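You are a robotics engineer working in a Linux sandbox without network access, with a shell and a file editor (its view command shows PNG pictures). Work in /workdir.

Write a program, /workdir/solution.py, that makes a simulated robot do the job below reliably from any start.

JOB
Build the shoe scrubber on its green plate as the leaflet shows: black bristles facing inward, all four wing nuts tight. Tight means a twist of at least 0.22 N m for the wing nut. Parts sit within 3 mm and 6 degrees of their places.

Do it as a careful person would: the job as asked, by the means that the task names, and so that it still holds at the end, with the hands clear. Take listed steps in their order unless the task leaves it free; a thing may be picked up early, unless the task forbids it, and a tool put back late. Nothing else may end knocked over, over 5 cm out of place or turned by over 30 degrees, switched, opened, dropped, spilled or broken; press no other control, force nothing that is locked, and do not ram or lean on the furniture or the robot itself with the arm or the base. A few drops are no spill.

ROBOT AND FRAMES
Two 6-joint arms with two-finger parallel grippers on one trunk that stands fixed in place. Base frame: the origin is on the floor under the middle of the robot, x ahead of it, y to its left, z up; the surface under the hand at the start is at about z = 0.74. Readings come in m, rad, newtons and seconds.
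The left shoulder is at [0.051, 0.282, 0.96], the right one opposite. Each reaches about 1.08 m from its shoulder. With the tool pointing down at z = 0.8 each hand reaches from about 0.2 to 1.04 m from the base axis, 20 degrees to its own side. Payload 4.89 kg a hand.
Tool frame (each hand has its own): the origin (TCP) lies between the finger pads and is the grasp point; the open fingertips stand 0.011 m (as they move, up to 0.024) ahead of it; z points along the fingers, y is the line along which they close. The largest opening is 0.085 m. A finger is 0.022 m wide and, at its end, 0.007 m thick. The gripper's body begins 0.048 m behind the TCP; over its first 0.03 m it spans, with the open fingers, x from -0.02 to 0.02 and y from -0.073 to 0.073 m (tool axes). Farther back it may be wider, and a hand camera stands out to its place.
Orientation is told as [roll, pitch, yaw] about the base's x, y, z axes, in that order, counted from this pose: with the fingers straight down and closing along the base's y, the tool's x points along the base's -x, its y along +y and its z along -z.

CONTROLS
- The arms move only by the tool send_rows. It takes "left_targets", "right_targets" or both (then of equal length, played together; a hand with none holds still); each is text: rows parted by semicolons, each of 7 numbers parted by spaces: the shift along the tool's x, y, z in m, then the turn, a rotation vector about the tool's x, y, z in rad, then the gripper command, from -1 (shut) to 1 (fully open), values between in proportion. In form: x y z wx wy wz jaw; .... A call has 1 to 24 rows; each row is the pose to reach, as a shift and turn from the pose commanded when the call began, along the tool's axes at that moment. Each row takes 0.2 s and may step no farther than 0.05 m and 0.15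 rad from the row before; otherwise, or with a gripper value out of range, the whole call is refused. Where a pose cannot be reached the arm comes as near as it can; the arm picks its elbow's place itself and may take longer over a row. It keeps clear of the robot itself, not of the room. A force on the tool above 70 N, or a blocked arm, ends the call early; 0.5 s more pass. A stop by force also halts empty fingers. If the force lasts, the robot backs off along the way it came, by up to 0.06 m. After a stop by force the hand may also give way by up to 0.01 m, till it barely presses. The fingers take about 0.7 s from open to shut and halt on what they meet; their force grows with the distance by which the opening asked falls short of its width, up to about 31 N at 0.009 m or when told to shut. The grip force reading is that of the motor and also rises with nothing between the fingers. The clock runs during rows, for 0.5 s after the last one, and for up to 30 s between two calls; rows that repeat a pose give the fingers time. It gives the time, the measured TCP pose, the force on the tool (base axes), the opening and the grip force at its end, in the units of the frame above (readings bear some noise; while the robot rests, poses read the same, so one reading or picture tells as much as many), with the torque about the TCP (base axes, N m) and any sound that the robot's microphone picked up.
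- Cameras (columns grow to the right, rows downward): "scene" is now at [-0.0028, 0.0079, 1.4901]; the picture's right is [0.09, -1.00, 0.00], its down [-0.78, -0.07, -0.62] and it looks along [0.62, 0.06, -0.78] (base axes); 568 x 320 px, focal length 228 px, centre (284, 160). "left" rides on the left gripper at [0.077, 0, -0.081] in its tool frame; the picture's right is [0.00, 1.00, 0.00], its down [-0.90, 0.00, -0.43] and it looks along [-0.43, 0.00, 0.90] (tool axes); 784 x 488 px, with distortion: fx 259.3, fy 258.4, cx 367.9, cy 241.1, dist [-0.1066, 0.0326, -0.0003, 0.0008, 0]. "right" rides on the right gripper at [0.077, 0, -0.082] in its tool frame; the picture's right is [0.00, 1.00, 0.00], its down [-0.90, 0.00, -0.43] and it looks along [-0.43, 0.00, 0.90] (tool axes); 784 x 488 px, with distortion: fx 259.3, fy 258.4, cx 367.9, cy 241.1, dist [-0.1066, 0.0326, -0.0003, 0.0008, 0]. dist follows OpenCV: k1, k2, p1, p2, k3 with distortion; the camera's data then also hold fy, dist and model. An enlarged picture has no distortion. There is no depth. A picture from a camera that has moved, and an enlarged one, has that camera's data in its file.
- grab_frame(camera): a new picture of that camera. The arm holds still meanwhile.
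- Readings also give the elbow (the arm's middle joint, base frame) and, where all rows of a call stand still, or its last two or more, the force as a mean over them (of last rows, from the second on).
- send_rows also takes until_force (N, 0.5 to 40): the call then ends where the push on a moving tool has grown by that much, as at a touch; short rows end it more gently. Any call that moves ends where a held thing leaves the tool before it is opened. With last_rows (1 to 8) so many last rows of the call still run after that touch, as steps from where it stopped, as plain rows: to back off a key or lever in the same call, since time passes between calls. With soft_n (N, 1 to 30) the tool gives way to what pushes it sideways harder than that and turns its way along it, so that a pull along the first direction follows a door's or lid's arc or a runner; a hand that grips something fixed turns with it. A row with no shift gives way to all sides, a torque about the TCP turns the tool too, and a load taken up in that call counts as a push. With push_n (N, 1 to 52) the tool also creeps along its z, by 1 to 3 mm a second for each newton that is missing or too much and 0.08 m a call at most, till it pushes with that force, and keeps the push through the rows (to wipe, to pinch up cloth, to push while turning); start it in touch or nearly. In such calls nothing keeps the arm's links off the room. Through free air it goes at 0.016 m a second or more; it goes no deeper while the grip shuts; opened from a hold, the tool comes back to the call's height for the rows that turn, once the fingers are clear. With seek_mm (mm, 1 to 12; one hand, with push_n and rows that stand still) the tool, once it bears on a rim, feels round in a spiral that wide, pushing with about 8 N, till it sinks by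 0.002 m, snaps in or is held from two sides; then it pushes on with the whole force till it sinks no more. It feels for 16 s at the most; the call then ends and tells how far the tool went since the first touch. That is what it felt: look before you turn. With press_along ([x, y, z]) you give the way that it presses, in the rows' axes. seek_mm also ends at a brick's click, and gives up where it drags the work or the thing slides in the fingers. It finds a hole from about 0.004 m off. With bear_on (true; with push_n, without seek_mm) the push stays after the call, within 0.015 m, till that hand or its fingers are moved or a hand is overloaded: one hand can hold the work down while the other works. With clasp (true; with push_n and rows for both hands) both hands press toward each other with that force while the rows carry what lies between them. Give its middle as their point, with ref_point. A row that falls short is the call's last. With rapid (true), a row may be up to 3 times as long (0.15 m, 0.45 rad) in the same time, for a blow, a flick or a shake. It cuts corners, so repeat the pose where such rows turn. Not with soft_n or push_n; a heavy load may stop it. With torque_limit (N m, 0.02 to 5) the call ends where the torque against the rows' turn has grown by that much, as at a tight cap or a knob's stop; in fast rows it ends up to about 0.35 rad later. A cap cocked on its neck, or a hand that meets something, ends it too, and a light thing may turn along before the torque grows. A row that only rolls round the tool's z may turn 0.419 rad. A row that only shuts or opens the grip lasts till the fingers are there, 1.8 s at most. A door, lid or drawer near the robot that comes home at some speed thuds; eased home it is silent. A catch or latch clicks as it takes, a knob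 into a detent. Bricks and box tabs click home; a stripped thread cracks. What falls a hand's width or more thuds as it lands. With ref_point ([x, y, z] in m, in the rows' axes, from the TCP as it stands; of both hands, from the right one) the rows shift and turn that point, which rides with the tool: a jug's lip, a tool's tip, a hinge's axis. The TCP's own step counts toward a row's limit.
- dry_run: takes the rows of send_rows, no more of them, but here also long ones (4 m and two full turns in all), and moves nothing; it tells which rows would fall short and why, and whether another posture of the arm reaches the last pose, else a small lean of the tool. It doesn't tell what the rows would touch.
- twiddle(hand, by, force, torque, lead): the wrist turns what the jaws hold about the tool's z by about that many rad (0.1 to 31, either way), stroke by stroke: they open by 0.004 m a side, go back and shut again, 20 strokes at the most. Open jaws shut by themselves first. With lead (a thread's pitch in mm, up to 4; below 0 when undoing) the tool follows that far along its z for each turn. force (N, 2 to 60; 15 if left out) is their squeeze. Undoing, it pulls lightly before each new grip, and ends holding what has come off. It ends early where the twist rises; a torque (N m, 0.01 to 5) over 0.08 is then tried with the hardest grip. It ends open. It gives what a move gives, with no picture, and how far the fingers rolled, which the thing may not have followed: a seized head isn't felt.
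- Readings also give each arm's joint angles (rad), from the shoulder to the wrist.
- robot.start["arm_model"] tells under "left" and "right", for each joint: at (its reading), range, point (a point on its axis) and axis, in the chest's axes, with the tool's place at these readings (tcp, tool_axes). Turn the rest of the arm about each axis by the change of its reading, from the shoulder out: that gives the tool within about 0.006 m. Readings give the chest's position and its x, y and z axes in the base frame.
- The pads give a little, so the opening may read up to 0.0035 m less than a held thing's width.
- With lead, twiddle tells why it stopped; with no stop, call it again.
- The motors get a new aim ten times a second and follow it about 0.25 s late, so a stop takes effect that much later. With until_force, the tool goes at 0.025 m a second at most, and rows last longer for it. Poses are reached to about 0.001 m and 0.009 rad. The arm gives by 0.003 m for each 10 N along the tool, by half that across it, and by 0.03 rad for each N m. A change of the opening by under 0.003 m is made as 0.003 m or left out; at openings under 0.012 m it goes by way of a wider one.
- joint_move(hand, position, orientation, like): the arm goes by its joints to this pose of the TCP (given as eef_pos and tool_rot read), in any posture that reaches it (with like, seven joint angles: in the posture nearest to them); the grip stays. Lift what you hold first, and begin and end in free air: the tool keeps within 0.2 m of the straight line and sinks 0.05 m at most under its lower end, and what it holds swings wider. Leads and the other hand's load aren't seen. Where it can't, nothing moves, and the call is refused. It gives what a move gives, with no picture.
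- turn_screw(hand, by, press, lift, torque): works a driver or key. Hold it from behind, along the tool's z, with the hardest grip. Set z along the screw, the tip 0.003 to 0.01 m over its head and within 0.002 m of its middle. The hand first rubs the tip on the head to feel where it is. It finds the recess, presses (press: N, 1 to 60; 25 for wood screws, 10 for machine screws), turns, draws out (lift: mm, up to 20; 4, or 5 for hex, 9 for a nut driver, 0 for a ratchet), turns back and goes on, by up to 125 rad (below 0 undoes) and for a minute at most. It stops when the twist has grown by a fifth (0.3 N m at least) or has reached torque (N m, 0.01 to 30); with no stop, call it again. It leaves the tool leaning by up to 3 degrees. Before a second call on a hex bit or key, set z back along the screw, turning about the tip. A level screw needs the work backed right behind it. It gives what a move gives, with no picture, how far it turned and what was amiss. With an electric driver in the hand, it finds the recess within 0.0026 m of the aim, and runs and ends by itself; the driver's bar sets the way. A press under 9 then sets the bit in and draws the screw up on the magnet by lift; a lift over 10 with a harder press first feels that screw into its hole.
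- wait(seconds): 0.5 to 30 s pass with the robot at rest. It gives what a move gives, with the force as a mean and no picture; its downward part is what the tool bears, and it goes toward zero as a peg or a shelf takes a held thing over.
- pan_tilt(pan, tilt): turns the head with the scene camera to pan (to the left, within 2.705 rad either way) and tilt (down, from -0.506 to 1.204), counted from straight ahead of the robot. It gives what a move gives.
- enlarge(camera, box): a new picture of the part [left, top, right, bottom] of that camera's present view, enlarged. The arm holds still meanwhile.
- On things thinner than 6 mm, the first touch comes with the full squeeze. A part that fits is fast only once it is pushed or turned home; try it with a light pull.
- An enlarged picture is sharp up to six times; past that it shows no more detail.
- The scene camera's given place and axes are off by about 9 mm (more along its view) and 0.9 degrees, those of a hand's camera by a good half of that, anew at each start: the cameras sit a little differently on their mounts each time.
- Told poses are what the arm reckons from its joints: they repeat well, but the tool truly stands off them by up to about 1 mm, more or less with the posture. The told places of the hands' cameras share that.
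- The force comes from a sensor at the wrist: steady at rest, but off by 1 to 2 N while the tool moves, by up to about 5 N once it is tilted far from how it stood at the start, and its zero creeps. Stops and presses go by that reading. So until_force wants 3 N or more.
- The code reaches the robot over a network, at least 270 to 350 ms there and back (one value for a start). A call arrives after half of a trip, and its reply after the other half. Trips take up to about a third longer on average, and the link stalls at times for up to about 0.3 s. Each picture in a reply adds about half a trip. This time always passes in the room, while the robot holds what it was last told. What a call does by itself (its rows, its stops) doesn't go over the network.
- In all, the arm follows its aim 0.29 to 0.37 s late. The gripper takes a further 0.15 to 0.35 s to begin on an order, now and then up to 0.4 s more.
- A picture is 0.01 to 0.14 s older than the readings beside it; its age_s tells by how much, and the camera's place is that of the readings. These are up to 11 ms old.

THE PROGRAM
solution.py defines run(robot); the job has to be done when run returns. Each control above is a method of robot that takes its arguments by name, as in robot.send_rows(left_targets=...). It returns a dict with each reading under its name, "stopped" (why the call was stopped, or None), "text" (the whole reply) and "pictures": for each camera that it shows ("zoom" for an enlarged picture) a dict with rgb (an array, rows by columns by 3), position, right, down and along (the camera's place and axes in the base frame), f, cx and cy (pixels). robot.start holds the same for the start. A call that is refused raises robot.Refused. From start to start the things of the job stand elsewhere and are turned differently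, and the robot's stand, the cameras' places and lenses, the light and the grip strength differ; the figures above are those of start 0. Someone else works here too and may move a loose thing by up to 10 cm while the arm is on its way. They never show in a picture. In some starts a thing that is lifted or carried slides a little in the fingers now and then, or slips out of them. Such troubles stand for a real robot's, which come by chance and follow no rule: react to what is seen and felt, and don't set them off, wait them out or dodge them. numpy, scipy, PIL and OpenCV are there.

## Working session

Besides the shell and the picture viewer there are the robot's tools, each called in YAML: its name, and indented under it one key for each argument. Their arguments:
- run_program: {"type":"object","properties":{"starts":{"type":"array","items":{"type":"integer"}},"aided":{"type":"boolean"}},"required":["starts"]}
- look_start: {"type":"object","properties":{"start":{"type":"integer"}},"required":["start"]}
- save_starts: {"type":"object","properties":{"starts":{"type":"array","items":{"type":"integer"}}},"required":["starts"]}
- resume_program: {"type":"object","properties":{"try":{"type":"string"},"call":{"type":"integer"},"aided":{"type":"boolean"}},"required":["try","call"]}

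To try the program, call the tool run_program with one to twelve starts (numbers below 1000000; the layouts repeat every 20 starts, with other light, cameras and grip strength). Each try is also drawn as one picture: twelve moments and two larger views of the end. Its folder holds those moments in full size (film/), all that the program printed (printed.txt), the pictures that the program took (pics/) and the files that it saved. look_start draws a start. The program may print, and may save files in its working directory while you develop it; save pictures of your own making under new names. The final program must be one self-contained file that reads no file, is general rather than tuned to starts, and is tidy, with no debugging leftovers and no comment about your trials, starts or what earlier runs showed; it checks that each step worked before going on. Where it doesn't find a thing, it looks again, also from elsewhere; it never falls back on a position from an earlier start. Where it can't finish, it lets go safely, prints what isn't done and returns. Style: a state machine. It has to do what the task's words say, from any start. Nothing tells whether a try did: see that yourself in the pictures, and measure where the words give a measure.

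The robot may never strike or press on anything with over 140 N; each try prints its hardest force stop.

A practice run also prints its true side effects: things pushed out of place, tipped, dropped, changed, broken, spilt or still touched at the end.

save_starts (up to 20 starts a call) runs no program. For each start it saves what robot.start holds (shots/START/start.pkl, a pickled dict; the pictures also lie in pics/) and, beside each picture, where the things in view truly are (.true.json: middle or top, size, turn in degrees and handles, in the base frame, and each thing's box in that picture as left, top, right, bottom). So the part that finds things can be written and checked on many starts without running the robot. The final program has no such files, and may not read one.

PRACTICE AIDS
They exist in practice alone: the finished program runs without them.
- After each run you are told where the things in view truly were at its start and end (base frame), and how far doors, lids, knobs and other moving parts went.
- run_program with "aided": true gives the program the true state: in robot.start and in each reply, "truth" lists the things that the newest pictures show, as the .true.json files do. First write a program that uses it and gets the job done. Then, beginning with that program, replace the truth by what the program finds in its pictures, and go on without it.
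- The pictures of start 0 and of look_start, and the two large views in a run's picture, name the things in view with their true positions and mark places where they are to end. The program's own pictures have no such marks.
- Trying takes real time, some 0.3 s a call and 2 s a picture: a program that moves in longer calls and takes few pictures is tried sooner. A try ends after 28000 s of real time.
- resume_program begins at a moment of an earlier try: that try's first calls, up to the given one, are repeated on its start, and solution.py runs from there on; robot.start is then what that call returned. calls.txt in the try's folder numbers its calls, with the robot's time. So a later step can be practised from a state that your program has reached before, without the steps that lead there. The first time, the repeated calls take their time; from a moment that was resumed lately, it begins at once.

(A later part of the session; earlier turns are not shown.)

```bash
cd /workdir; cat build.sh; wc -l dev/p*.py; cat dev/p4_plan.py
```

```text
#!/bin/bash
# build.sh [final | dev [STOP dict] [resume pickle]]
cd /workdir/dev
cat p1_shapes.py p2_vision.py p2b_find.py p3_arm.py p4_plan.py p4b_bench.py p5_job.py > ../solution.py
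if [ "$1" != final ]; then
  echo "STOP = dict($2); RESUME = '$3'" >> ../solution.py; cat dbg.py >> ../solution.py
  [ -n "$4" ] && cat $4 >> ../solution.py
fi
python -m py_compile ../solution.py
   262 dev/p1_shapes.py
   373 dev/p2_vision.py
   240 dev/p2b_find.py
   211 dev/p3_arm.py
   157 dev/p4_plan.py
   182 dev/p4b_bench.py
   519 dev/p5_job.py
  1944 total


# ---------------------------------------------------------------- room to move

def run_of(flags, axis, inside):
    """The ends of the stretch round a point of the axis in which the flags are mostly set."""
    gaps = axis[np.convolve(~flags, np.ones(3), 'same') > 2]
    return max(gaps[gaps < inside], default=axis[0]) + 0.006, min(gaps[gaps > inside], default=axis[-1]) - 0.006


class Room:
    """The table's edges, the walls on its left and behind it, and the leaflet that leans back under a shelf."""

    def __init__(self, shots, plate):
        x, y = plate[:2, 3]
        table, paper, green = np.nan_to_num(top_view(shots, ('table', 'paper', 'green'), TABLE))
        near, aside = np.abs(MAP_X - x + 0.05) < 0.28, np.abs(MAP_Y - y)
        self.right, self.left = run_of((table[near].mean(0) > 0.12) | (aside < 0.45), MAP_Y, y)
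        self.front = run_of((table + green)[:, aside < 0.15].mean(1) > 0.3, MAP_X, x - 0.2)[0]
        self.back = run_of(table[:, (aside > 0.33) & (aside < 0.53)].mean(1) > 0.15, MAP_X, x)[1]
        self.foot = run_of(paper[:, aside < 0.12].mean(1) < 0.3, MAP_X, x)[1]
        self.leaflet = run_of(table[np.abs(MAP_X - self.foot - 0.025) < 0.015].mean(0) < 0.5, MAP_Y, y)
        if self.left - self.right < 1.0 or self.back - self.front < 0.5 or self.foot > self.back:
            raise Trouble('the table and the leaflet are not made out')

    def holds(self, place):
        """Whether a part can lie here."""
        x, y = place[:2]
        return (self.front + 0.01 < x < self.back - 0.03 and self.right + 0.01 < y < self.left - 0.02
                and (x < self.foot or not self.leaflet[0] < y < self.leaflet[1]))

    def clears(self, points, radius):
        """Whether balls round the points (along the last but one axis) all keep off walls, shelf and leaflet."""
        x, y, z = np.moveaxis(points, -1, 0)
        beside = (y + radius < self.leaflet[0]) | (y - radius > self.leaflet[1]) | (z - radius > TABLE + 0.28)
        return np.all((y + radius < self.left - 0.005) & (x + radius < self.back)
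                      & ((z + radius < TABLE + 0.6) | (x + radius < self.foot))
                      & (beside | (x + 1.2 * radius < self.foot + 0.6 * (z - TABLE))), -1)


class Terrain:
    """The heights of the things on the table, on a millimetre grid, grown sideways by several margins."""
    ORIGIN, SIZE = np.array([0.1, -0.75]), np.array([1150, 1550])
    PRICES = np.array([np.inf, 6, 3, 1.5, 0.5, 0])      # for no room, and for 0, 2, 4, 8 and 16 mm

    def __init__(self, things):
        top = np.full(self.SIZE, TABLE, np.float32)
        for thing in things:
            low, high = (self.cells(ends) for ends in (thing.corners.min(0), thing.corners.max(0) + MM))
            places = grid(*map(np.arange, low, high), [0]) * MM + np.r_[self.ORIGIN + MM / 2, 0]
            patch = top[low[0]:high[0], low[1]:high[1]]
            patch[:] = np.maximum(patch, top_of([thing], places).reshape(patch.shape))
        self.levels = [top]
        for steps in (1, 1, 2, 4):
            self.levels.append(cv2.dilate(self.levels[-1], cv2.getStructuringElement(cv2.MORPH_ELLIPSE, (5, 5)),
                                          iterations=steps))

    def cells(self, points):
        return np.clip(((points[..., :2] - self.ORIGIN) / MM).astype(int), 0, self.SIZE - 1)

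    def headroom(self, points):
        """For each margin, the least height of the points (along the last but one axis) over the things."""
        cells = self.cells(points) @ (self.SIZE[1], 1)
        return np.array([np.min(points[..., 2] - level.ravel()[cells], -1) for level in self.levels])

    def free_radius(self, places, room):
        """How far the places are from things and from the table's edges."""
        away = cv2.distanceTransform(np.uint8(self.levels[0] < TABLE + MM), cv2.DIST_L2, 3) * MM
        cells, x, y = self.cells(places), places[..., 0], places[..., 1]
        return np.min([away[cells[..., 0], cells[..., 1]], x - room.front, room.foot - x,
                       room.left - 0.15 - y, y - room.right], 0)


@lru_cache(maxsize=None)
def hand_points(opening, width):
    """Points on the fingers, both as they open and as they grip (whole mm), and on the rest of the hand."""
    fingers = [prism.edges(3 * MM)[:, :3] for size in {opening, width} for prism in gripper(size)[0]]
    body = [rows[:, :3] for prism in gripper(opening)[1] for rows in (prism.edges(0.014), prism.faces(0.014))]
    return np.vstack(fingers), np.vstack(body)


def carried(poses, points):
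    """The points as each of a stack of poses carries them."""
    return np.float32(points) @ np.float32(poses[:, :3, :3]).transpose(0, 2, 1) + np.float32(poses[:, None, :3, 3])


# ---------------------------------------------------------------- grips and seats

class Grip:
    """A tool pose in a part's frame: the pads meet the part at a point that lies depth behind their tips."""

    def __init__(self, flip, point, width, price=0.0, pitch=0.0, side=np.eye(4), depth=6, aside=0):
        self.width, self.price = width * MM, price + abs(aside) / 20
        self.point = np.array([aside * MM, 0, fingertip(self.width) - depth * MM])
        self.pose = shift(np.array(point) * MM) @ side @ DOWN @ turn(pitch * Y) @ flip @ shift(-self.point)


HALF_TURNS = [np.eye(4), turn(PI * Z)]
ALL_TURNS = [turn(a * Z) for a in np.arange(24) * PI / 12]
PITCHES = [(flip, a) for flip in HALF_TURNS for a in (0, 0.3, -0.3, 0.55, -0.55)]
ROUND = [(flip, a) for flip in HALF_TURNS for a in np.radians(np.arange(-175, 180, 10))]
GRIPS = {
    'red brush': [Grip(f, (x, 0, 13 + 10 * abs(a)), 32, abs(x) / 15 + 6 * abs(a), a)
                  for x in (0, 25, -25) for f, a in PITCHES],
    'scraper bar': [Grip(f, (x, 0, 20), 4, abs(x) / 50 + 6 * abs(a), a) for x in (0, 25, -25) for f, a in PITCHES],
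    'side brush': [Grip(f, (x, 13.4, 14), 52.8, abs(x) / 15 + 6 * abs(a), a) for x in (0, 25, -25) for f, a in PITCHES],
    'sleeve': [Grip(f, (0, 0, 20), 19, 6 * abs(a), a) for f, a in PITCHES[:5]],
    'wing nut': [Grip(np.eye(4), (0, 0, 9), 15.4)],
}
# Grips that only serve to turn a part upright or to get it out of a tight spot.
SPARE_GRIPS = {
    'red brush': [Grip(f, (x, 0, 20), 40, 3 * abs(a), a, turn(PI / 2 * X)) for x in (52, -52) for f, a in PITCHES],
    'scraper bar': [Grip(f, (x, -3, 2), 4, 3 * abs(a), a, turn(PI / 2 * X)) for x in (63, -63) for f, a in PITCHES],
    'side brush': [Grip(f, (x, y, 15), 30, 3 * abs(a), a, turn(b * X))
                   for x in (55, -55) for f, a in PITCHES for y, b in ((0, PI / 2), (6, -PI / 2))],
    'sleeve': [Grip(f, (0, 0, 18), 19, 0, a, aside=d) for f, a in ROUND[9:27] for d in (0, 5, -5)]
    + [Grip(f, (0, y, 15), 30, 1 + y / 5, 0, turn(-PI / 2 * X)) for f in HALF_TURNS for y in (0, 7)],
    'wing nut': [Grip(f, (0, 0, 15), 38.6, 5 - depth, a, turn(PI / 2 * Z), depth, d)
                 for f, a in ROUND[:36] for depth, d in ((5, 0), (5, 5.5), (5, -5.5), (3, 0), (3, 5), (3, -5))]
    + [Grip(f, (0, 0, 15), 37.9, price, a, turn((PI / 2 + roll) * Z), depth, d * sign)
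       for f, a in ROUND[:36] for roll in NUT_ROLLS for sign in (1, -1)
       for price, depth, d in ((1, 5.8, 4.8), (3, 5.3, 5.3), (1, 6.4, 1), (3, 5.7, 1))],
}
ALIKE = {       # the turns that leave a part looking the same
    'red brush': HALF_TURNS, 'scraper bar': HALF_TURNS, 'wing nut': HALF_TURNS,
    'side brush': [np.eye(4), about((0, 0, 0.015), PI * Y)],
    'sleeve': [a @ b for a in ALL_TURNS for b in (np.eye(4), about((0, 0, 0.015), PI * Y))],
}


class Seat:
    """A part's place on the plate, and the height of the pins or studs that it goes over."""

    def __init__(self, kind, x, y, z, yaw=0.0, entry=STUD_TOP):
        self.kind, self.pose = kind, shift(np.array([x, y, z]) * MM) @ turn(yaw * Z)
        self.drop = (entry - z) * MM
        self.thing = None

    def poses(self, plate):
        turns = ALL_TURNS if self.kind in SMALL else ALIKE[self.kind]
        return [plate @ self.pose @ same for same in turns]

    def takes(self, thing, plate, proud=0.0025):
        """Whether the thing sits here as the leaflet shows, or no more than so much higher."""
        local = [inverse(plate @ self.pose) @ thing.pose @ same for same in ALIKE[self.kind]]
        return thing.kind == self.kind and any(
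            np.hypot(*pose[:2, 3]) < 0.003 and -0.003 < pose[2, 3] < proud and pose[2, 2] > np.cos(0.1)
            and (self.kind in SMALL or pose[0, 0] > np.cos(0.05)) for pose in local)


def leaflet_steps():
    return [[Seat('red brush', 0, 0, PLATE_TOP, PI / 2, PIN_TOP)],
            [Seat('red brush', x, 0, PLATE_TOP, PI / 2, PIN_TOP) for x in (-50, 50)],
            [Seat('scraper bar', 0, y, COLLAR_TOP) for y in (-83, 83)],
            [Seat('sleeve', x, y, 22) for x, y in STUDS],
            [Seat('side brush', x, 0, 52, np.sign(x) * PI / 2) for x in (-93, 93)],
            [Seat('wing nut', x, y, 82) for x, y in STUDS]]
```

```bash
cd /workdir; cat dev/p4b_bench.py; cat dev/p3_arm.py
```

```text
# ---------------------------------------------------------------- getting about

HAND_BALLS = np.array([(0, 0, -0.01, 0.04), (0, 0, -0.08, 0.07), (0.08, 0, -0.1, 0.03), (0, 0, -0.19, 0.05)])
LEAST_OPENING = 0.013
SHOVE = 0.064
MISHAP_PRICE = 8
MISHAP_SPREAD = np.c_[np.full((3, 3), 0.42), (0.05, 0.05, np.inf)]      # how far like poses may differ
OVER_ALL = TABLE + (STUD_TOP + 25) * MM      # hand and load pass over everything from this height up


def upward(tool):
    """The way up that lies in the plane of the pads, for a tool pose or a stack of them."""
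    return unit(Z - tool[..., 2:3, 1] * tool[..., :3, 1])


def at_height(pose, least):
    return shift(max(0, least - pose[2, 3]) * Z) @ pose


def load_of(arm):
    """Points on what the hand holds, in the tool's frame."""
    return apply(arm.in_hand, arm.held.shape.corners) if arm.held else np.zeros((0, 3))


def overhead(arm, pose):
    """The pose, raised if need be till hand and load are over all things."""
    size = round(arm.width / MM)
    lowest = apply(pose, np.vstack([*hand_points(size, size), load_of(arm)]))[:, 2].min()
    return shift(max(0, OVER_ALL - lowest) * Z) @ pose


class Bench:
    """What is known of the things on the table, and how the arms get about over them."""

    def __init__(self, arms, room, plate):
        self.arms, self.room, self.plate = arms, room, plate
        self.things, self.shunned, self.mishaps = [plate], [], []
        self.mapped = self.errand = None, None

    def other(self, arm):
        return self.arms[arm is self.arms[0]]

    def terrain(self, but=None):
        things = [thing for thing in self.things if thing is not but]
        key = [thing.pose.tobytes() for thing in things]
        if key != self.mapped[0]:
            self.mapped = key, Terrain(things)
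        return self.mapped[1]

    def ease(self, arm, poses):
        """The joints' room to their limits; none where hand or arm would meet the room, the studs or the robot."""
        _, ease, links = arm.solve(poses)
        balls = np.concatenate([carried(poses, HAND_BALLS[:, :3]), links], 1)
        radii = np.r_[HAND_BALLS[:, 3], LINK_RADII]
        other = self.other(arm)
        parked = np.vstack([other.solve(other.park[None])[2][0], apply(other.park, HAND_BALLS[:, :3]),
                            other.base, other.base + other.offset * Y])
        over_plate = np.linalg.norm(links[..., :2] - self.plate.pose[:2, 3], axis=2) < 0.22
        off_trunk = np.minimum(np.linalg.norm(balls - arm.base, axis=2) - 0.18, balls[..., 0] - 0.14) > radii
        free = (self.room.clears(balls, radii) & np.all(off_trunk[:, :len(HAND_BALLS) + 1], 1)
                & np.all(links[..., 2] - LINK_RADII > TABLE + np.where(over_plate, 0.11, 0.065), 1)
                & (np.linalg.norm(balls[:, :, None] - parked, axis=3).min((1, 2)) > 0.21))
        return np.where(free, ease, -1)

    def hand_price(self, poses, width, slack, but):
        """The price of how near the fingers and the rest of the hand come to the things."""
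        opening = np.clip(width + slack, LEAST_OPENING, FULL_OPENING)
        fingers, body = (self.terrain(but).headroom(carried(poses, points))
                         for points in hand_points(round(opening / MM), round(width / MM)))
        return (Terrain.PRICES[np.sum(fingers > 0.7 * MM, 0)] + 3 * np.exp(-np.abs(fingers[0]) / 0.002)
                + Terrain.PRICES[[0, 0, 0, 1, 3, 5]][np.sum(body > 0.005, 0)] + 3 * np.exp(-np.abs(body[0]) / 0.008))

    def rate(self, arm, poses, width=FULL_OPENING, but=None, slack=SLACKS[-1]):
        """A price for each tool pose: low where arm and hand have room and have had no mishap, infinite if barred."""
        prices = np.full(len(poses), np.inf)
        kept = np.flatnonzero(poses[:, 2, 2] < -np.cos(1.0))
        if len(kept):
            raised = poses[kept]
            raised[:, :3, 3] += 0.05 * upward(raised)
            raised[:, 2, 3] = np.maximum(raised[:, 2, 3], TABLE + 0.17)
            ease = np.minimum(self.ease(arm, poses[kept]), self.ease(arm, raised))
            kept, ease = kept[ease > 0.04], ease[ease > 0.04]
        if len(kept):
            poses = poses[kept]
            prices[kept] = (0.3 / ease + 0.2 * np.abs(arm.solve(poses)[0][:, 5]) + 3 * (1 + poses[:, 2, 2])
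                            + 5 * np.abs(poses[:, 2, 1]) + 6 * np.maximum(0, -arm.side * poses[:, 1, 3])
                            + self.hand_price(poses, width, slack, but))
            for pose in (pose for unlucky, pose in self.mishaps if unlucky is arm):
                prices[kept] += MISHAP_PRICE * np.exp(-np.sum(((poses - pose)[:, :3] / MISHAP_SPREAD) ** 2, (1, 2)))
        return prices

    def opening_for(self, pose, width, but=None):
        """The widest opening round a part for which the neighbours leave room."""
        prices = np.array([self.hand_price(pose[None], width, slack, but)[0] for slack in SLACKS])
        best = np.argmin(np.minimum(prices, 99) + 0.035 / SLACKS)
        return np.clip(width + SLACKS[best if np.isfinite(prices[best]) else -1], LEAST_OPENING, FULL_OPENING)

    def shoves(self, arm, thing):
        """The ways to push a thing with the fingertips, as low as they can go: a price, the first and last pose."""
        terrain, points = self.terrain(thing), apply(thing.pose, thing.shape.edges[:, :3])
        for spin, flip in product(ALL_TURNS, HALF_TURNS):
            steps = np.outer(np.linspace(0, SHOVE, 17), spin[:3, 0])
            end, room = thing.middle + steps[-1], terrain.headroom(points + steps[:, None])[0]
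            if room.min() < min(room[0], 0) - 0.002 or not self.room.holds(end):
                continue
            gain = (20 * np.mean(terrain.headroom(points[:, None] + steps[-1])[-1] > -0.002)
                    + 400 * min(terrain.free_radius(end, self.room), 0.05))
            for tip in np.arange(max(points[:, 2].min(), TABLE) + 0.0015, points[:, 2].max() - 0.003, 0.002):
                behind = np.min((points[points[:, 2] > tip - 0.002] - thing.middle) @ spin[:3, 0]) - 0.015
                first = shift(*thing.middle[:2], tip + fingertip(LEAST_OPENING)) @ spin @ shift(behind * X)
                tools = np.array([shift(step) @ first @ flip @ DOWN for step in steps])
                price = self.rate(arm, tools, LEAST_OPENING, thing, 0).max()
                if np.isfinite(price):
                    yield price + 500 * (tip - TABLE) - gain, tools[0], tools[-1]
                    break

    def crossing(self, arm, stops):
        """Poses over all things from above the first stop to above the last; None if the arm can't take them."""
        def through(poses):
            return np.array([poses[0]] + [pose for a, b in zip(poses, poses[1:]) if sum(gap(a, b)) > 1e-4
                                          for pose in arm.between(a, b)])
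        floor = max(overhead(arm, frame(pose[:3, :3]))[2, 3] for pose in through(stops))
        poses = through([at_height(stop, floor) for stop in stops])
        if np.all(self.ease(arm, poses[1:]) > 0) and self.room.clears(carried(poses[1:], load_of(arm)), 0.005).all():
            return list(poses)
        return None

    def travel(self, arm, goal, alone=True):
        """Goes up, across and, by feel, down to the goal; the other arm makes way first."""
        if alone:
            self.park(self.other(arm))
        self.errand = arm, goal
        start, middle = arm.aim, (self.plate.pose[0, 3] - 0.2, 0.15 * arm.side, TABLE + 0.2)
        for stops in ([], [frame(goal[:3, :3], start[:3, 3])], [frame(start[:3, :3], goal[:3, 3])],
                      [frame(start[:3, :3], middle), frame(goal[:3, :3], middle)]):
            poses = self.crossing(arm, [start, *stops, goal])
            if poses:
                break
        else:
            raise Trouble('there is no free way for the %s arm' % arm.name)
        low = overhead(arm, goal)
        arm.follow(arm.between(start, poses[0]) + poses[1:] + arm.between(poses[-1], low))
        if low[2, 3] > goal[2, 3] + MM and arm.feel(goal, force=6):
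            raise Trouble('the %s hand met something on its way down' % arm.name)

    def park(self, arm):
        if gap(arm.pose, arm.park)[0] > 0.02:
            self.travel(arm, arm.park, alone=False)

    def view_from(self, arm, target, distance, rotation, lean):
        """Brings the hand's camera to look at a target, as nearly as asked as the arm can; tells if it could."""
        changes = grid([0, -0.15, -0.3, -0.5, 0.15], [0, 0.15, -0.15, 0.3, -0.3], [0, 0.4, -0.4], [0, 0.05])
        poses = np.array([
            arm.viewpoint(target, distance + back, turn((roll, pitch, 0)) @ turn(yaw * Z) @ rotation, lean)
            for pitch, roll, yaw, back in changes])
        prices = self.rate(arm, poses) + np.abs(changes) @ (12, 14, 6, 40)
        if np.isinf(prices.min()):
            return False
        self.travel(arm, poses[prices.argmin()])
        if not arm.held and arm.opening < FULL_OPENING:
            arm.set_jaws(FULL_OPENING)
        return True

    def free_places(self, count):
        """Bare places in front of the plate, the roomiest and most central first."""
        wanted = self.plate.pose[:3, 3] * (1, 0.7, 1) - 0.23 * X
        places = wanted + grid(np.arange(-0.12, 0.1, 0.02), np.arange(-0.3, 0.31, 0.02), [0])
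        merit = (np.minimum(self.terrain().free_radius(places, self.room), 0.125)
                 - 0.15 * np.linalg.norm(places - wanted, axis=1))
        chosen = list(self.shunned)
        for _ in range(count):
            taken = sum(np.linalg.norm((places - place)[:, :2], axis=1) < 0.05 for place in chosen)
            chosen.append(places[np.argmax(merit - taken)])
        return chosen[-count:]

    def bare_under(self, shape, poses):
        """For which poses of a part there is bare table under it and round it."""
        points = carried(poses, shape.edges[::3, :3])
        points[..., 2] = TABLE + MM
        return (self.terrain().headroom(points)[-1] > 0) & (points[..., 0].min(1) > self.room.front + 0.02)


# ---------------------------------------------------------------- arms

FULL_OPENING = 0.0852
NOTHING = 1.5 * MM      # shut jaws that read less hold nothing
SLACKS = np.array([20, 14, 10, 7, 5]) * MM      # how much wider than a part the jaws may open
DRIFT = np.repeat([0.001, 0.006], 3)      # how unsure a stop leaves the commanded pose; a larger miss is lag
CAMERA_PLACE = (0.077, 0, -0.0817)      # in the tool's frame
LINK_RADII = np.array([0.055, 0.055, 0.055, 0.045, 0.045, 0.07])


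class Arm:
    """One arm with its gripper and camera."""

    def __init__(self, robot, name):
        self.robot, self.name = robot, name
        self.side = 1 if name == 'left' else -1
        self.camera = Camera(robot, name)
        self.read(robot.start)
        self.aim, self.opening = self.pose, FULL_OPENING
        self.held = self.grip = self.in_hand = None
        self.park = shift(0.28, 0.41 * self.side, 1.1) @ DOWN
        eye = told_pose(robot.start['pictures'][name])
        self.mount = frame((inverse(self.pose) @ eye)[:3, :3], CAMERA_PLACE)
        self.stray = (eye - self.pose @ self.mount)[:3, 3]      # of the camera's told place from the tool's reading
        self.measure_links(robot.start['arm_model'][name], robot.start['chest position'])

    def measure_links(self, model, chest):
        point, axis = np.array(model['point']), np.array(model['axis'])
        wrist = point[5] + axis[5] * ((point[6] - point[5]) @ axis[5])
        self.base = point[0] + chest
        self.upper = np.linalg.norm(np.cross(point[3] - point[1], axis[1]))
        self.fore = np.linalg.norm(np.cross(point[4] - point[3], axis[1]))
        self.knuckle = abs((wrist - point[4]) @ axis[5])
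        self.offset = (wrist - point[0]) @ axis[1]
        self.tool = np.linalg.norm(model['tcp'] - wrist)
        self.limits = np.array(model['range'])[[0, 1, 3, 4, 5, 6]]

    def read(self, reading):
        tilt = Rotation.from_euler('xyz', reading[self.name + '_tool_rot']).as_matrix()
        self.reading, self.told = reading, frame(tilt, reading[self.name + '_eef_pos']) @ DOWN

    @property
    def pose(self):
        return self.camera.bias @ self.told

    @property
    def width(self):
        return self.reading[self.name + '_width']

    @property
    def force(self):
        return np.array(self.reading[self.name + '_ft_force'])

    @property
    def torque(self):
        return np.array(self.reading[self.name + '_torque'])

    @property
    def spin(self):
        """How far the wrist is rolled about the tool's z."""
        return -self.side * self.reading[self.name + '_joint angles'][6]

    def solve(self, poses):
        """Joint angles for a stack of poses, their room to the limits, and points along the arm."""
        place, tool_x, tool_z = poses[:, :3, 3], poses[:, :3, 0], poses[:, :3, 2]
        wrist = place - self.tool * tool_z
        out = wrist - self.base
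        away = np.maximum(np.hypot(out[:, 0], out[:, 1]), abs(self.offset) + 1e-6)
        heading = np.arctan2(out[:, 1], out[:, 0]) - np.arcsin(self.offset / away)
        ahead = np.c_[np.cos(heading), np.sin(heading), np.zeros(len(poses))]
        across = np.cross(Z, ahead)
        link = unit(np.cross(tool_z, across))
        end = out - self.knuckle * link
        far, high = np.sum(end * ahead, 1), end[:, 2]
        cosine = (far ** 2 + high ** 2 - self.upper ** 2 - self.fore ** 2) / (2 * self.upper * self.fore)
        elbow = np.arccos(np.clip(cosine, -1, 1))
        shoulder = np.arctan2(far, high) - np.arctan2(self.fore * np.sin(elbow),
                                                      self.upper + self.fore * np.cos(elbow))
        pitch = shoulder + elbow + PI / 2 - np.arctan2(np.sum(link * ahead, 1), link[:, 2])
        swing = PI / 2 + np.arcsin(np.clip(self.side * np.sum(tool_z * across, 1), -1, 1))
        roll = -self.side * np.arctan2(np.sum(np.cross(-link, tool_x) * tool_z, 1), np.sum(-link * tool_x, 1))
        joints = np.c_[-self.side * heading, shoulder, elbow, pitch, swing, roll]
        room = np.minimum(joints - self.limits[:, 0], self.limits[:, 1] - joints)
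        room[:, 2] = np.minimum(elbow - 0.25, 2.76 - elbow)
        room[:, 4] = 1.25 - np.abs(swing - PI / 2)
        first = wrist - self.knuckle * link
        bend = self.base + self.upper * (np.sin(shoulder)[:, None] * ahead + np.cos(shoulder)[:, None] * Z)
        second = first - self.offset * across
        points = np.stack([wrist, first, second, (3 * second + bend) / 4, (second + bend) / 2, bend], 1)
        return joints, room.min(1), points

    def attitude(self, joints):
        """The tool's rotation at these joint angles."""
        pan, shoulder, elbow, pitch, swing, roll = joints
        return (turn(-self.side * pan * Z) @ turn((shoulder + elbow - pitch) * Y)
                @ turn(self.side * (swing - PI / 2) * X) @ DOWN @ turn(-self.side * roll * Z))[:3, :3]

    def between(self, start, goal, step=0.035):
        """Poses along a straight line; the wrist turns the way that its joints allow."""
        first, last = self.solve(np.array([start, goal]))[0]
        way = goal[:3, 3] - start[:3, 3]
        swing = np.abs(last - first)[[0, 4, 5]].sum() + abs((last - first) @ [0, 1, 1, -1, 0, 0])
        count = int(max(np.linalg.norm(way) / step, swing / 0.13 if gap(start, goal)[1] > 0.13 else 0)) + 1
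        return [frame(self.attitude(first + (last - first) * k), start[:3, 3] + way * k)
                for k in np.arange(1, count) / count] + [goal]

    def rows(self, poses, openings):
        back, rows = inverse(self.aim), [np.zeros(7)]
        for pose, opening in zip(poses, openings):
            row = np.r_[twist(back @ pose), 2 * opening / FULL_OPENING - 1]
            if row[3:6] @ rows[-1][3:6] < -4:
                row[3:6] -= 2 * PI * unit(row[3:6])
            rows.append(row)
        return '; '.join(' '.join('%.5f' % v for v in row) for row in rows[1:])

    def send(self, poses, openings=None, **options):
        """Plays the poses; returns why the robot stopped early, or None."""
        openings = [self.opening] * len(poses) if openings is None else openings
        for k in range(0, len(poses), 24):
            rows = self.rows(poses[k:k + 24], openings[k:k + 24])
            self.read(self.robot.send_rows(**{self.name + '_targets': rows}, **options))
            self.aim, self.opening = poses[k:k + 24][-1], openings[k:k + 24][-1]
            miss = twist(inverse(self.aim) @ self.pose)
            if self.reading['stopped'] or np.linalg.norm(miss[:3]) > 0.006 or np.linalg.norm(miss[3:]) > 0.04:
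                if self.reading['stopped'] or np.linalg.norm(self.force) < 10:      # else it only gives under a load
                    self.aim = self.pose
                return self.reading['stopped'] or 'the arm fell short'
            self.aim = self.aim @ untwist(0.4 * np.clip(miss, -DRIFT, DRIFT))
        return None

    def follow(self, poses):
        """Goes through poses that should all be in free air."""
        stop = self.send(poses)
        if stop:
            raise Trouble(stop)

    def line(self, goal):
        self.follow(self.between(self.aim, goal))

    def feel(self, *goals, force=4):
        """Creeps through the goals; tells whether the hand met something first."""
        poses = [pose for a, b in zip((self.aim, *goals), goals) for pose in self.between(a, b, 0.005)]
        return self.send(poses, until_force=force) is not None

    def touch_down(self):
        """Creeps down toward the table; tells whether the hand or its load met something."""
        return self.feel(shift((TABLE - self.aim[2, 3]) * Z) @ self.aim)

    def seek(self):
        """Feels round in a small spiral till the held thing sinks over its post."""
        self.send([self.aim] * 2, push_n=8, seek_mm=3, press_along=(-self.aim[2, :3]).tolist())
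        self.aim = self.pose

    def roll(self, angle, step, **options):
        """Turns the wrist about the tool's z; tells whether it was stopped."""
        angles = np.linspace(0, angle, int(abs(angle) / step) + 2)[1:]
        return self.send([self.aim @ turn(a * Z) for a in angles], **options) is not None

    def set_jaws(self, opening):
        self.send([self.aim], [min(opening, FULL_OPENING)])

    def take(self, thing, grip):
        """Shuts the jaws on a part, which centres it and turns it flat to the pads."""
        self.set_jaws(0)
        if not max(grip.width - 0.005, 0.4 * grip.width) < self.width < grip.width + 0.003:
            self.set_jaws(grip.width + SLACKS[-2])
            raise Trouble('the jaws did not shut on the %s as they should' % thing.kind)
        off = apply(inverse(self.pose) @ thing.pose @ grip.pose, grip.point) - grip.point
        self.held, self.grip, self.in_hand = thing, grip, shift(off * (1, 0, 1)) @ inverse(grip.pose)

    def measure_held(self):
        """Finds how the part sits in the hand; tells whether the picture made that clear."""
        if self.width < NOTHING:
            raise Trouble('the %s has slipped out of the jaws' % self.held.kind)
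        shape, grip = self.held.shape, self.grip
        shot = self.shoot(apply(self.pose @ self.in_hand, shape.corners), 0.012)
        shot.screens.pop()
        axes = self.pose @ shift(grip.point)
        slid = twist(shift(-grip.point) @ self.in_hand @ grip.pose @ shift(grip.point))
        flat_to_pads = untwist(slid * (1, 0, 1, 0, 1, 0))
        pose = axes @ flat_to_pads @ shift(-grip.point) @ inverse(grip.pose)
        sway = (0.012, 0.1, 0.015)
        best, share = fit(shape, pose, [shot], (0.001, 0.0005, 0.004, *sway), axes)
        if share < 0.7:
            for down, along, swing in grid(np.arange(5) * 0.005, [0, 0.003, -0.003, 0.006, -0.006], [0, 0.12, -0.12]):
                start = shift(along * axes[:3, 0] - down * Z) @ about(axes[:3, 3], swing * axes[:3, 1]) @ pose
                found = fit(shape, start, [shot], (0.003, 0.0005, 0.004, *sway), axes)
                best, share = found if found[1] > share + 0.03 else (best, share)
        risen = (best @ inverse(pose) @ axes - axes)[2, 3]
        if risen > -0.002:      # it has not slid down, so its depth is better known from the pick
            best = fit(shape, shift(-risen * Z) @ best, [shot], (0.001, 0.0005, 0.0003, *sway), axes)[0]
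        if share > 0.45:
            self.in_hand = inverse(self.pose) @ best
        return share > 0.45

    def shoot(self, points, margin=0.006):
        """An enlarged picture that takes in these points; the fingers and what they hold screen part of it."""
        shot = self.camera.enlarge(self.pose @ self.mount, points, margin)
        self.stray += (0.6, 0.6, 0.1) * ((shot.told @ inverse(self.mount) - self.told)[:3, 3] - self.stray)
        shot.told = shift(-self.stray) @ shot.told
        self.told = shot.told @ inverse(self.mount)       # steadier than the reading at the end of a move
        shot.screens = [(gripper_outline(round(self.width / MM)), self.pose)]
        shot.screens += [(self.held.shape, self.pose @ self.in_hand)] if self.held else []
        return shot

    def viewpoint(self, target, distance, rotation, lean):
        """The tool pose whose camera sees the target clear of the fingers, from this distance."""
        way = rotation[:3, :3] @ (-np.sin(lean), 0, np.cos(lean))
        return frame(rotation[:3, :3], target - distance * way - rotation[:3, :3] @ self.mount[:3, 3])
```

```bash
cd /workdir; sed -n 1,270p dev/p5_job.py
```

```text
# ---------------------------------------------------------------- the job

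CALIBRATION_VIEWS = [(0, -0.15, 0), (0, -0.15, 1.4), (-0.4, -0.1, 0), (0, -0.55, 0), (0, -0.15, -1.4), (0.25, -0.25, 0)]
SURVEY_VIEWS = [(-0.38, 0.12), (-0.11, 0.12), (-0.11, 0.36), (-0.38, 0.36)]
SURVEY_NUDGES = [(0, 0), (-0.05, 0.05), (0.06, -0.04), (0.02, 0.1)]
SEARCH_ORDER = ('side brush', 'red brush', 'wing nut', 'sleeve', 'scraper bar')
SEAT_NUDGES = np.array([(0, 0, 0), (0, 0, 0), (1.3, 0, 0), (-1.3, 0, 0), (0, 1.3, 0), (0, -1.3, 0)]) * MM
# How far above its seat a part may seem to stop and still be down; a nut stops where its thread begins.
PROUD = {'red brush': 0.0035, 'scraper bar': 0.006, 'sleeve': 0.006, 'side brush': 0.006, 'wing nut': 0.0105}
TIGHT = 0.42        # N m at the wrist: the twist asked for, the thread's drag and a margin
LEAST_BEND = 0.4        # of the elbow, for work at a nut
MOST_DRAW = 0.04        # how far the plate may be drawn toward the robot
MOST_TROUBLES, MOST_PICKS, MOST_STROKES = 30, 70, 24


class Job:
    """The state machine: each state is a method that returns the next one, or None at the end."""

    def __init__(self, robot):
        self.robot = robot
        self.arms = [Arm(robot, 'left'), Arm(robot, 'right')]
        self.head = Camera(robot, 'scene')
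        self.steps = leaflet_steps()
        self.seats = [seat for step in self.steps for seat in step]
        self.bench = self.plate = self.plate_start = self.overview = None
        self.arm = self.thing = self.grip = self.lean = self.seat = self.goal = None
        self.uncalibrated = list(self.arms)
        self.surveys = self.troubles = self.picks = 0
        self.put_aside = self.stale = False

    def run(self):
        state = self.locate
        while state:
            try:
                state = state()
            except (Trouble, self.robot.Refused) as trouble:
                print('%s: %s' % (state.__name__, trouble))
                self.troubles += 1
                state = self.recover if self.troubles < MOST_TROUBLES + 4 else self.finish

    # ------------------------------------------------------------ what is known

    @property
    def spent(self):
        return self.troubles >= MOST_TROUBLES or self.picks >= MOST_PICKS

    @property
    def open_seats(self):
        """The empty seats of the leaflet's first unfinished step."""
        return next((seats for step in self.steps if (seats := [seat for seat in step if not seat.thing])), [])

    @property
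    def built(self):
        return [seat.thing for seat in self.seats if seat.thing]

    @property
    def loose(self):
        return [thing for thing in self.bench.things if thing.kind in GRIPS and thing not in self.built]

    def others(self, thing):
        return [other for other in self.bench.things if other is not thing]

    def seat_of(self, thing, proud=0.0025):
        return next((seat for seat in self.open_seats if seat.takes(thing, self.plate.pose, proud)), None)

    def build_in(self, thing, seat):
        thing.pose = min(seat.poses(self.plate.pose), key=lambda home: gap(home, thing.pose)[1])
        seat.thing, self.bench.mishaps = thing, []
        print('%s built in' % thing.kind)

    def move_plate(self, pose):
        change = pose @ inverse(self.plate.pose)
        for thing in [self.plate, *self.built]:
            thing.pose = change @ thing.pose

    def fit_plate(self, rough, shots, rise):
        """The plate's pose in the pictures, and how well they bear it out."""
        screens = [(thing.shape, rough @ inverse(self.plate.pose) @ thing.pose) for thing in self.built]
        return fit_widely(self.plate.shape, rough, shots, (0.002, 0.002, rise, 1e-5, 1e-5, 0.01), screens,
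                          grid(*[np.arange(-2, 3) * 0.0035] * 2, [0]))

    # ------------------------------------------------------------ plans

    def outlets(self, arm, kind):
        """Where a hand can take a part of this kind: (price, state, poses of the part), the cheapest first."""
        shape, seats = SHAPES[kind], [seat for seat in self.open_seats if seat.kind == kind]
        found = [(0, self.insert, [pose for seat in seats for pose in seat.poses(self.plate.pose)])]
        places, detour = self.bench.free_places(3), 24 + MISHAP_PRICE / 2 * len(self.bench.mishaps)
        if kind not in SMALL:
            middle = shift(*places[0][:2], TABLE + 0.17) @ turn(arm.side * PI / 4 * X)
            found.append((detour + 2, self.hand_over, [middle @ same for same in ALIKE[kind]]))
        for k, rest in enumerate(RESTS[kind]):
            yaws = np.arange(12) * PI / 6 if k == 0 else np.array([0, PI]) + PI / 2 * (kind in SMALL)
            poses = np.array([resting(kind, turn(yaw * Z) @ rest, place, TABLE) for place in places for yaw in yaws])
            found.append((detour + (36 + 8 * k if k else 0), self.set_down, poses[self.bench.bare_under(shape, poses)]))
        found = [outlet for outlet in found if len(outlet[2]) and (outlet[1] == self.set_down or not self.put_aside)]
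        return sorted(found, key=lambda outlet: outlet[0])

    def onward(self, arm, kind, grip, in_hand, outlets, limit=np.inf):
        """The cheapest way on for a part in this grip: price, state and the part's pose."""
        best = limit, None, None
        for price, state, poses in outlets:
            if price < best[0] and state != (self.hand_over if grip in GRIPS[kind] else self.insert):
                prices = price + self.bench.rate(arm, np.array(poses) @ inverse(in_hand), grip.width, slack=0.002)
                best = (prices.min(), state, poses[prices.argmin()]) if prices.min() < best[0] else best
        return best if best[1] else (np.inf, None, None)

    def best_pick(self, thing):
        """The cheapest way to take up a part and bring it on: price, arm, grip, the part's like pose and a lean."""
        kind, options = thing.kind, []
        leans = [0] if kind in SMALL else [0, 0.15, -0.15, 0.3, -0.3]
        ways = [(same, lean) for same in ALIKE[kind] for lean in leans]
        for grip in GRIPS[kind] + ([] if self.seat_of(thing, PROUD[kind]) else SPARE_GRIPS[kind]):
            tilted = {lean: grip.pose @ about(grip.point, lean * X) for lean in leans}
            poses = np.array([thing.pose @ same @ tilted[lean] for same, lean in ways])
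            for arm in self.arms:
                prices = self.bench.rate(arm, poses, grip.width, thing) + [50 * abs(lean) for _, lean in ways]
                options.append((grip.price + prices.min(), arm, grip, *ways[prices.argmin()]))
        outlets = {arm: self.outlets(arm, kind) for arm in self.arms}
        best = (np.inf,)
        for price, arm, grip, same, lean in sorted(options, key=lambda option: option[0]):
            if price < best[0]:
                price += self.onward(arm, kind, grip, inverse(grip.pose), outlets[arm], best[0] - price)[0]
                best = (price, arm, grip, thing.pose @ same, lean) if price < best[0] else best
        return best

    def shortfall(self):
        """How far the plate has to be drawn toward the robot for the hands to work all its nuts."""
        tools = np.array([self.plate.pose @ seat.pose @ GRIPS['wing nut'][0].pose for seat in self.steps[-1]])
        way, most = 0, MOST_DRAW - (self.plate_start - self.plate.pose)[0, 3]
        while way + 0.005 <= most and np.max([arm.solve(shift(-way, 0, 0.06) @ tools)[0][:, 2]
                                             for arm in self.arms], 0).min() < LEAST_BEND:
            way += 0.005
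        return way

    # ------------------------------------------------------------ states: getting to know the bench

    def locate(self):
        """Finds the plate and the room with the head's camera."""
        for arm in self.arms:
            arm.line(arm.park)
        for pan in (0, 0.5, -0.5):
            self.robot.pan_tilt(pan=pan + 0.03 * self.troubles, tilt=0.9)
            self.overview = Shot(self.robot.grab_frame(camera='scene')['pictures']['scene'], self.head)
            patch = green_patch(self.overview, TABLE + PLATE_TOP * MM)
            if patch and 0.17 < patch[1].min() and patch[1].max() < 0.33:
                self.plate = Thing('plate', shift(*patch[0], TABLE) @ turn(patch[2] * Z))
                self.head.learn_table(self.overview, self.plate.pose)
                self.bench = Bench(self.arms, Room([self.overview], self.plate.pose), self.plate)
                self.uncalibrated = list(self.arms)
                return self.calibrate
        raise Trouble('the green plate is not in sight')

    def calibrate(self):
        """Finds a hand camera's true place from six views of the plate, and ties its frame to the plate."""
        arm, shots, plate = self.uncalibrated[0], [], self.plate.pose
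        arm.camera.fix, arm.camera.bias = np.eye(4), np.eye(4)
        arm.set_jaws(0)
        fingers, tool = arm.shoot(apply(arm.pose, SEAM), 0.022), arm.pose
        for roll, pitch, yaw in CALIBRATION_VIEWS:
            rotation = turn((roll * arm.side, pitch, 0)) @ turn(yaw * arm.side * Z) @ DOWN
            if not self.bench.view_from(arm, plate[:3, 3] + 0.04 * Z, 0.29, rotation, 0.12):
                continue
            if not shots:
                plate = rough_plate(arm.shoot(plate[:3, 3] + grid([-0.15, 0.15], [-0.15, 0.15], [0]), 0))
            shots.append(arm.shoot(apply(plate, MARKS), 0.018))
        plate, misfit = calibrate(arm.camera, shots, plate, fingers, tool) if len(shots) > 3 else (plate, np.inf)
        if misfit > 0.7 * MM:
            raise Trouble('the views of the plate do not agree')
        if arm is self.arms[0]:
            self.head.bias = shift(*(plate[:2, 3] - self.plate.pose[:2, 3]), 0) @ self.head.bias
            self.plate.pose = self.plate_start = frame(plate[:3, :3], (*plate[:2, 3], TABLE))
        if np.linalg.norm((self.plate.pose - plate)[:2, 3]) > 0.005:
            raise Trouble('the hands see the plate in different places')
        arm.camera.bias = shift((self.plate.pose - plate)[:3, 3])
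        self.uncalibrated.pop(0)
        return self.calibrate if self.uncalibrated else self.survey

    def survey(self):
        """Looks over the whole table, each time from other places, and finds what is not yet built in."""
        bench, shots = self.bench, []
        nudge = SURVEY_NUDGES[self.surveys % len(SURVEY_NUDGES)]
        self.surveys += 1
        for arm in self.arms:
            for ahead, aside in np.add(SURVEY_VIEWS, nudge):
                target = np.array([bench.room.foot + ahead, self.plate.pose[1, 3] + arm.side * aside, TABLE])
                if bench.view_from(arm, target, 0.4, DOWN, 0.12):
                    shots.append(arm.shoot(target + grid([-0.17, 0.19], [-0.22, 0.22], [0]), 0))
                    if arm.camera.table_colour is None:
                        arm.camera.learn_table(shots[-1], self.plate.pose)
        if self.surveys == 1:
            bench.room = Room([*shots, self.overview], self.plate.pose)
        self.find_plate(shots)
        self.find_parts(shots)
        bench.shunned, self.stale, self.thing = [], False, None
        return self.choose

    def find_plate(self, shots):
        pose, share = self.fit_plate(self.plate.pose, shots, 1e-5)
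        for plate in find_boards('plate', shots) if share < 0.55 else ():
            rough = min((plate.pose @ same for same in HALF_TURNS), key=lambda new: gap(new, pose)[1])
            pose, share = max((pose, share), self.fit_plate(rough, shots, 1e-5), key=lambda pair: pair[1])
        if share < 0.35:
            raise Trouble('the plate is not to be seen')
        self.move_plate(pose)

    def find_parts(self, shots):
        """Keeps the parts that are still where they were, and looks for the rest."""
        known = [self.plate, *find_boards('tray', shots), *self.built]
        known += [thing for thing in self.loose if not thing.doubted and still_there(thing, shots, self.others(thing))]
        for seat in self.open_seats if self.picks else ():
            known += find_on_posts(seat, self.plate.pose, shots, known)
        for kind in SEARCH_ORDER:
            wanted = sum(seat.kind == kind for seat in self.seats) - sum(thing.kind == kind for thing in known)
            known += find(kind, shots, known, self.bench.room.holds, wanted) if wanted > 0 else []
        self.bench.things = known

    # ------------------------------------------------------------ states: fetching a part

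    def choose(self):
        """Takes on a part for the leaflet's next step: one that lies on the plate, else the easiest to get at."""
        if not self.open_seats or self.spent:
            return self.finish
        if self.stale:
            return self.survey
        kind, self.put_aside = self.open_seats[0].kind, False
        things = [thing for thing in self.loose if thing.kind == kind]
        if not things:
            raise Trouble('no %s is in sight' % kind)
        things = [thing for thing in things if np.linalg.norm((thing.middle - self.plate.middle)[:2]) < 0.135] or things
        plans = [(self.best_pick(thing), thing) for thing in ([self.thing] if self.thing in things else things)]
        plan, self.thing = min(plans, key=lambda pair: min(pair[0][0], 200) + 10 * pair[1].failures)
        self.arm = plan[1] if np.isfinite(plan[0]) else self.arms[int(self.thing.middle[1] < 0)]
        return self.inspect

    def inspect(self):
        """Looks at the part closely from two sides, and plans the grip."""
        arm, thing, shots = self.arm, self.thing, []
        for yaw in (-0.8, 0.8):
            if self.bench.view_from(arm, thing.middle, 0.17 + thing.shape.radius, turn(yaw * Z) @ DOWN, 0.4):
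                shots.append(arm.shoot(thing.corners, 0.03))
        pose, quality = examine(thing, shots, self.others(thing))
        if quality < 0.5:
            thing.doubted = True
            raise Trouble('the %s is not where it was' % thing.kind)
        thing.pose = pose
        if thing.kind != 'wing nut' and self.seat_of(thing):
            self.build_in(thing, self.seat_of(thing))
            return self.choose
        plan = self.best_pick(thing)
        if np.isinf(plan[0]):
            return self.shove
        self.arm, self.grip, thing.pose, self.lean = plan[1:]
        return self.pick

    def shove(self):
        """Pushes a part that the jaws can't get round out into the open."""
        thing = self.thing
        self.picks += 1
        ways = [(price, arm, start, end) for arm in self.arms for price, start, end in self.bench.shoves(arm, thing)]
        if not ways or self.spent:
            return self.make_room
        _, arm, start, end = min(ways, key=lambda way: way[0])
        self.arm = arm
        arm.set_jaws(LEAST_OPENING)
        self.bench.travel(arm, start)
        arm.feel(end, force=8)
        thing.pose = shift((arm.pose - start)[:3, 3] * 0.9) @ thing.pose
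```

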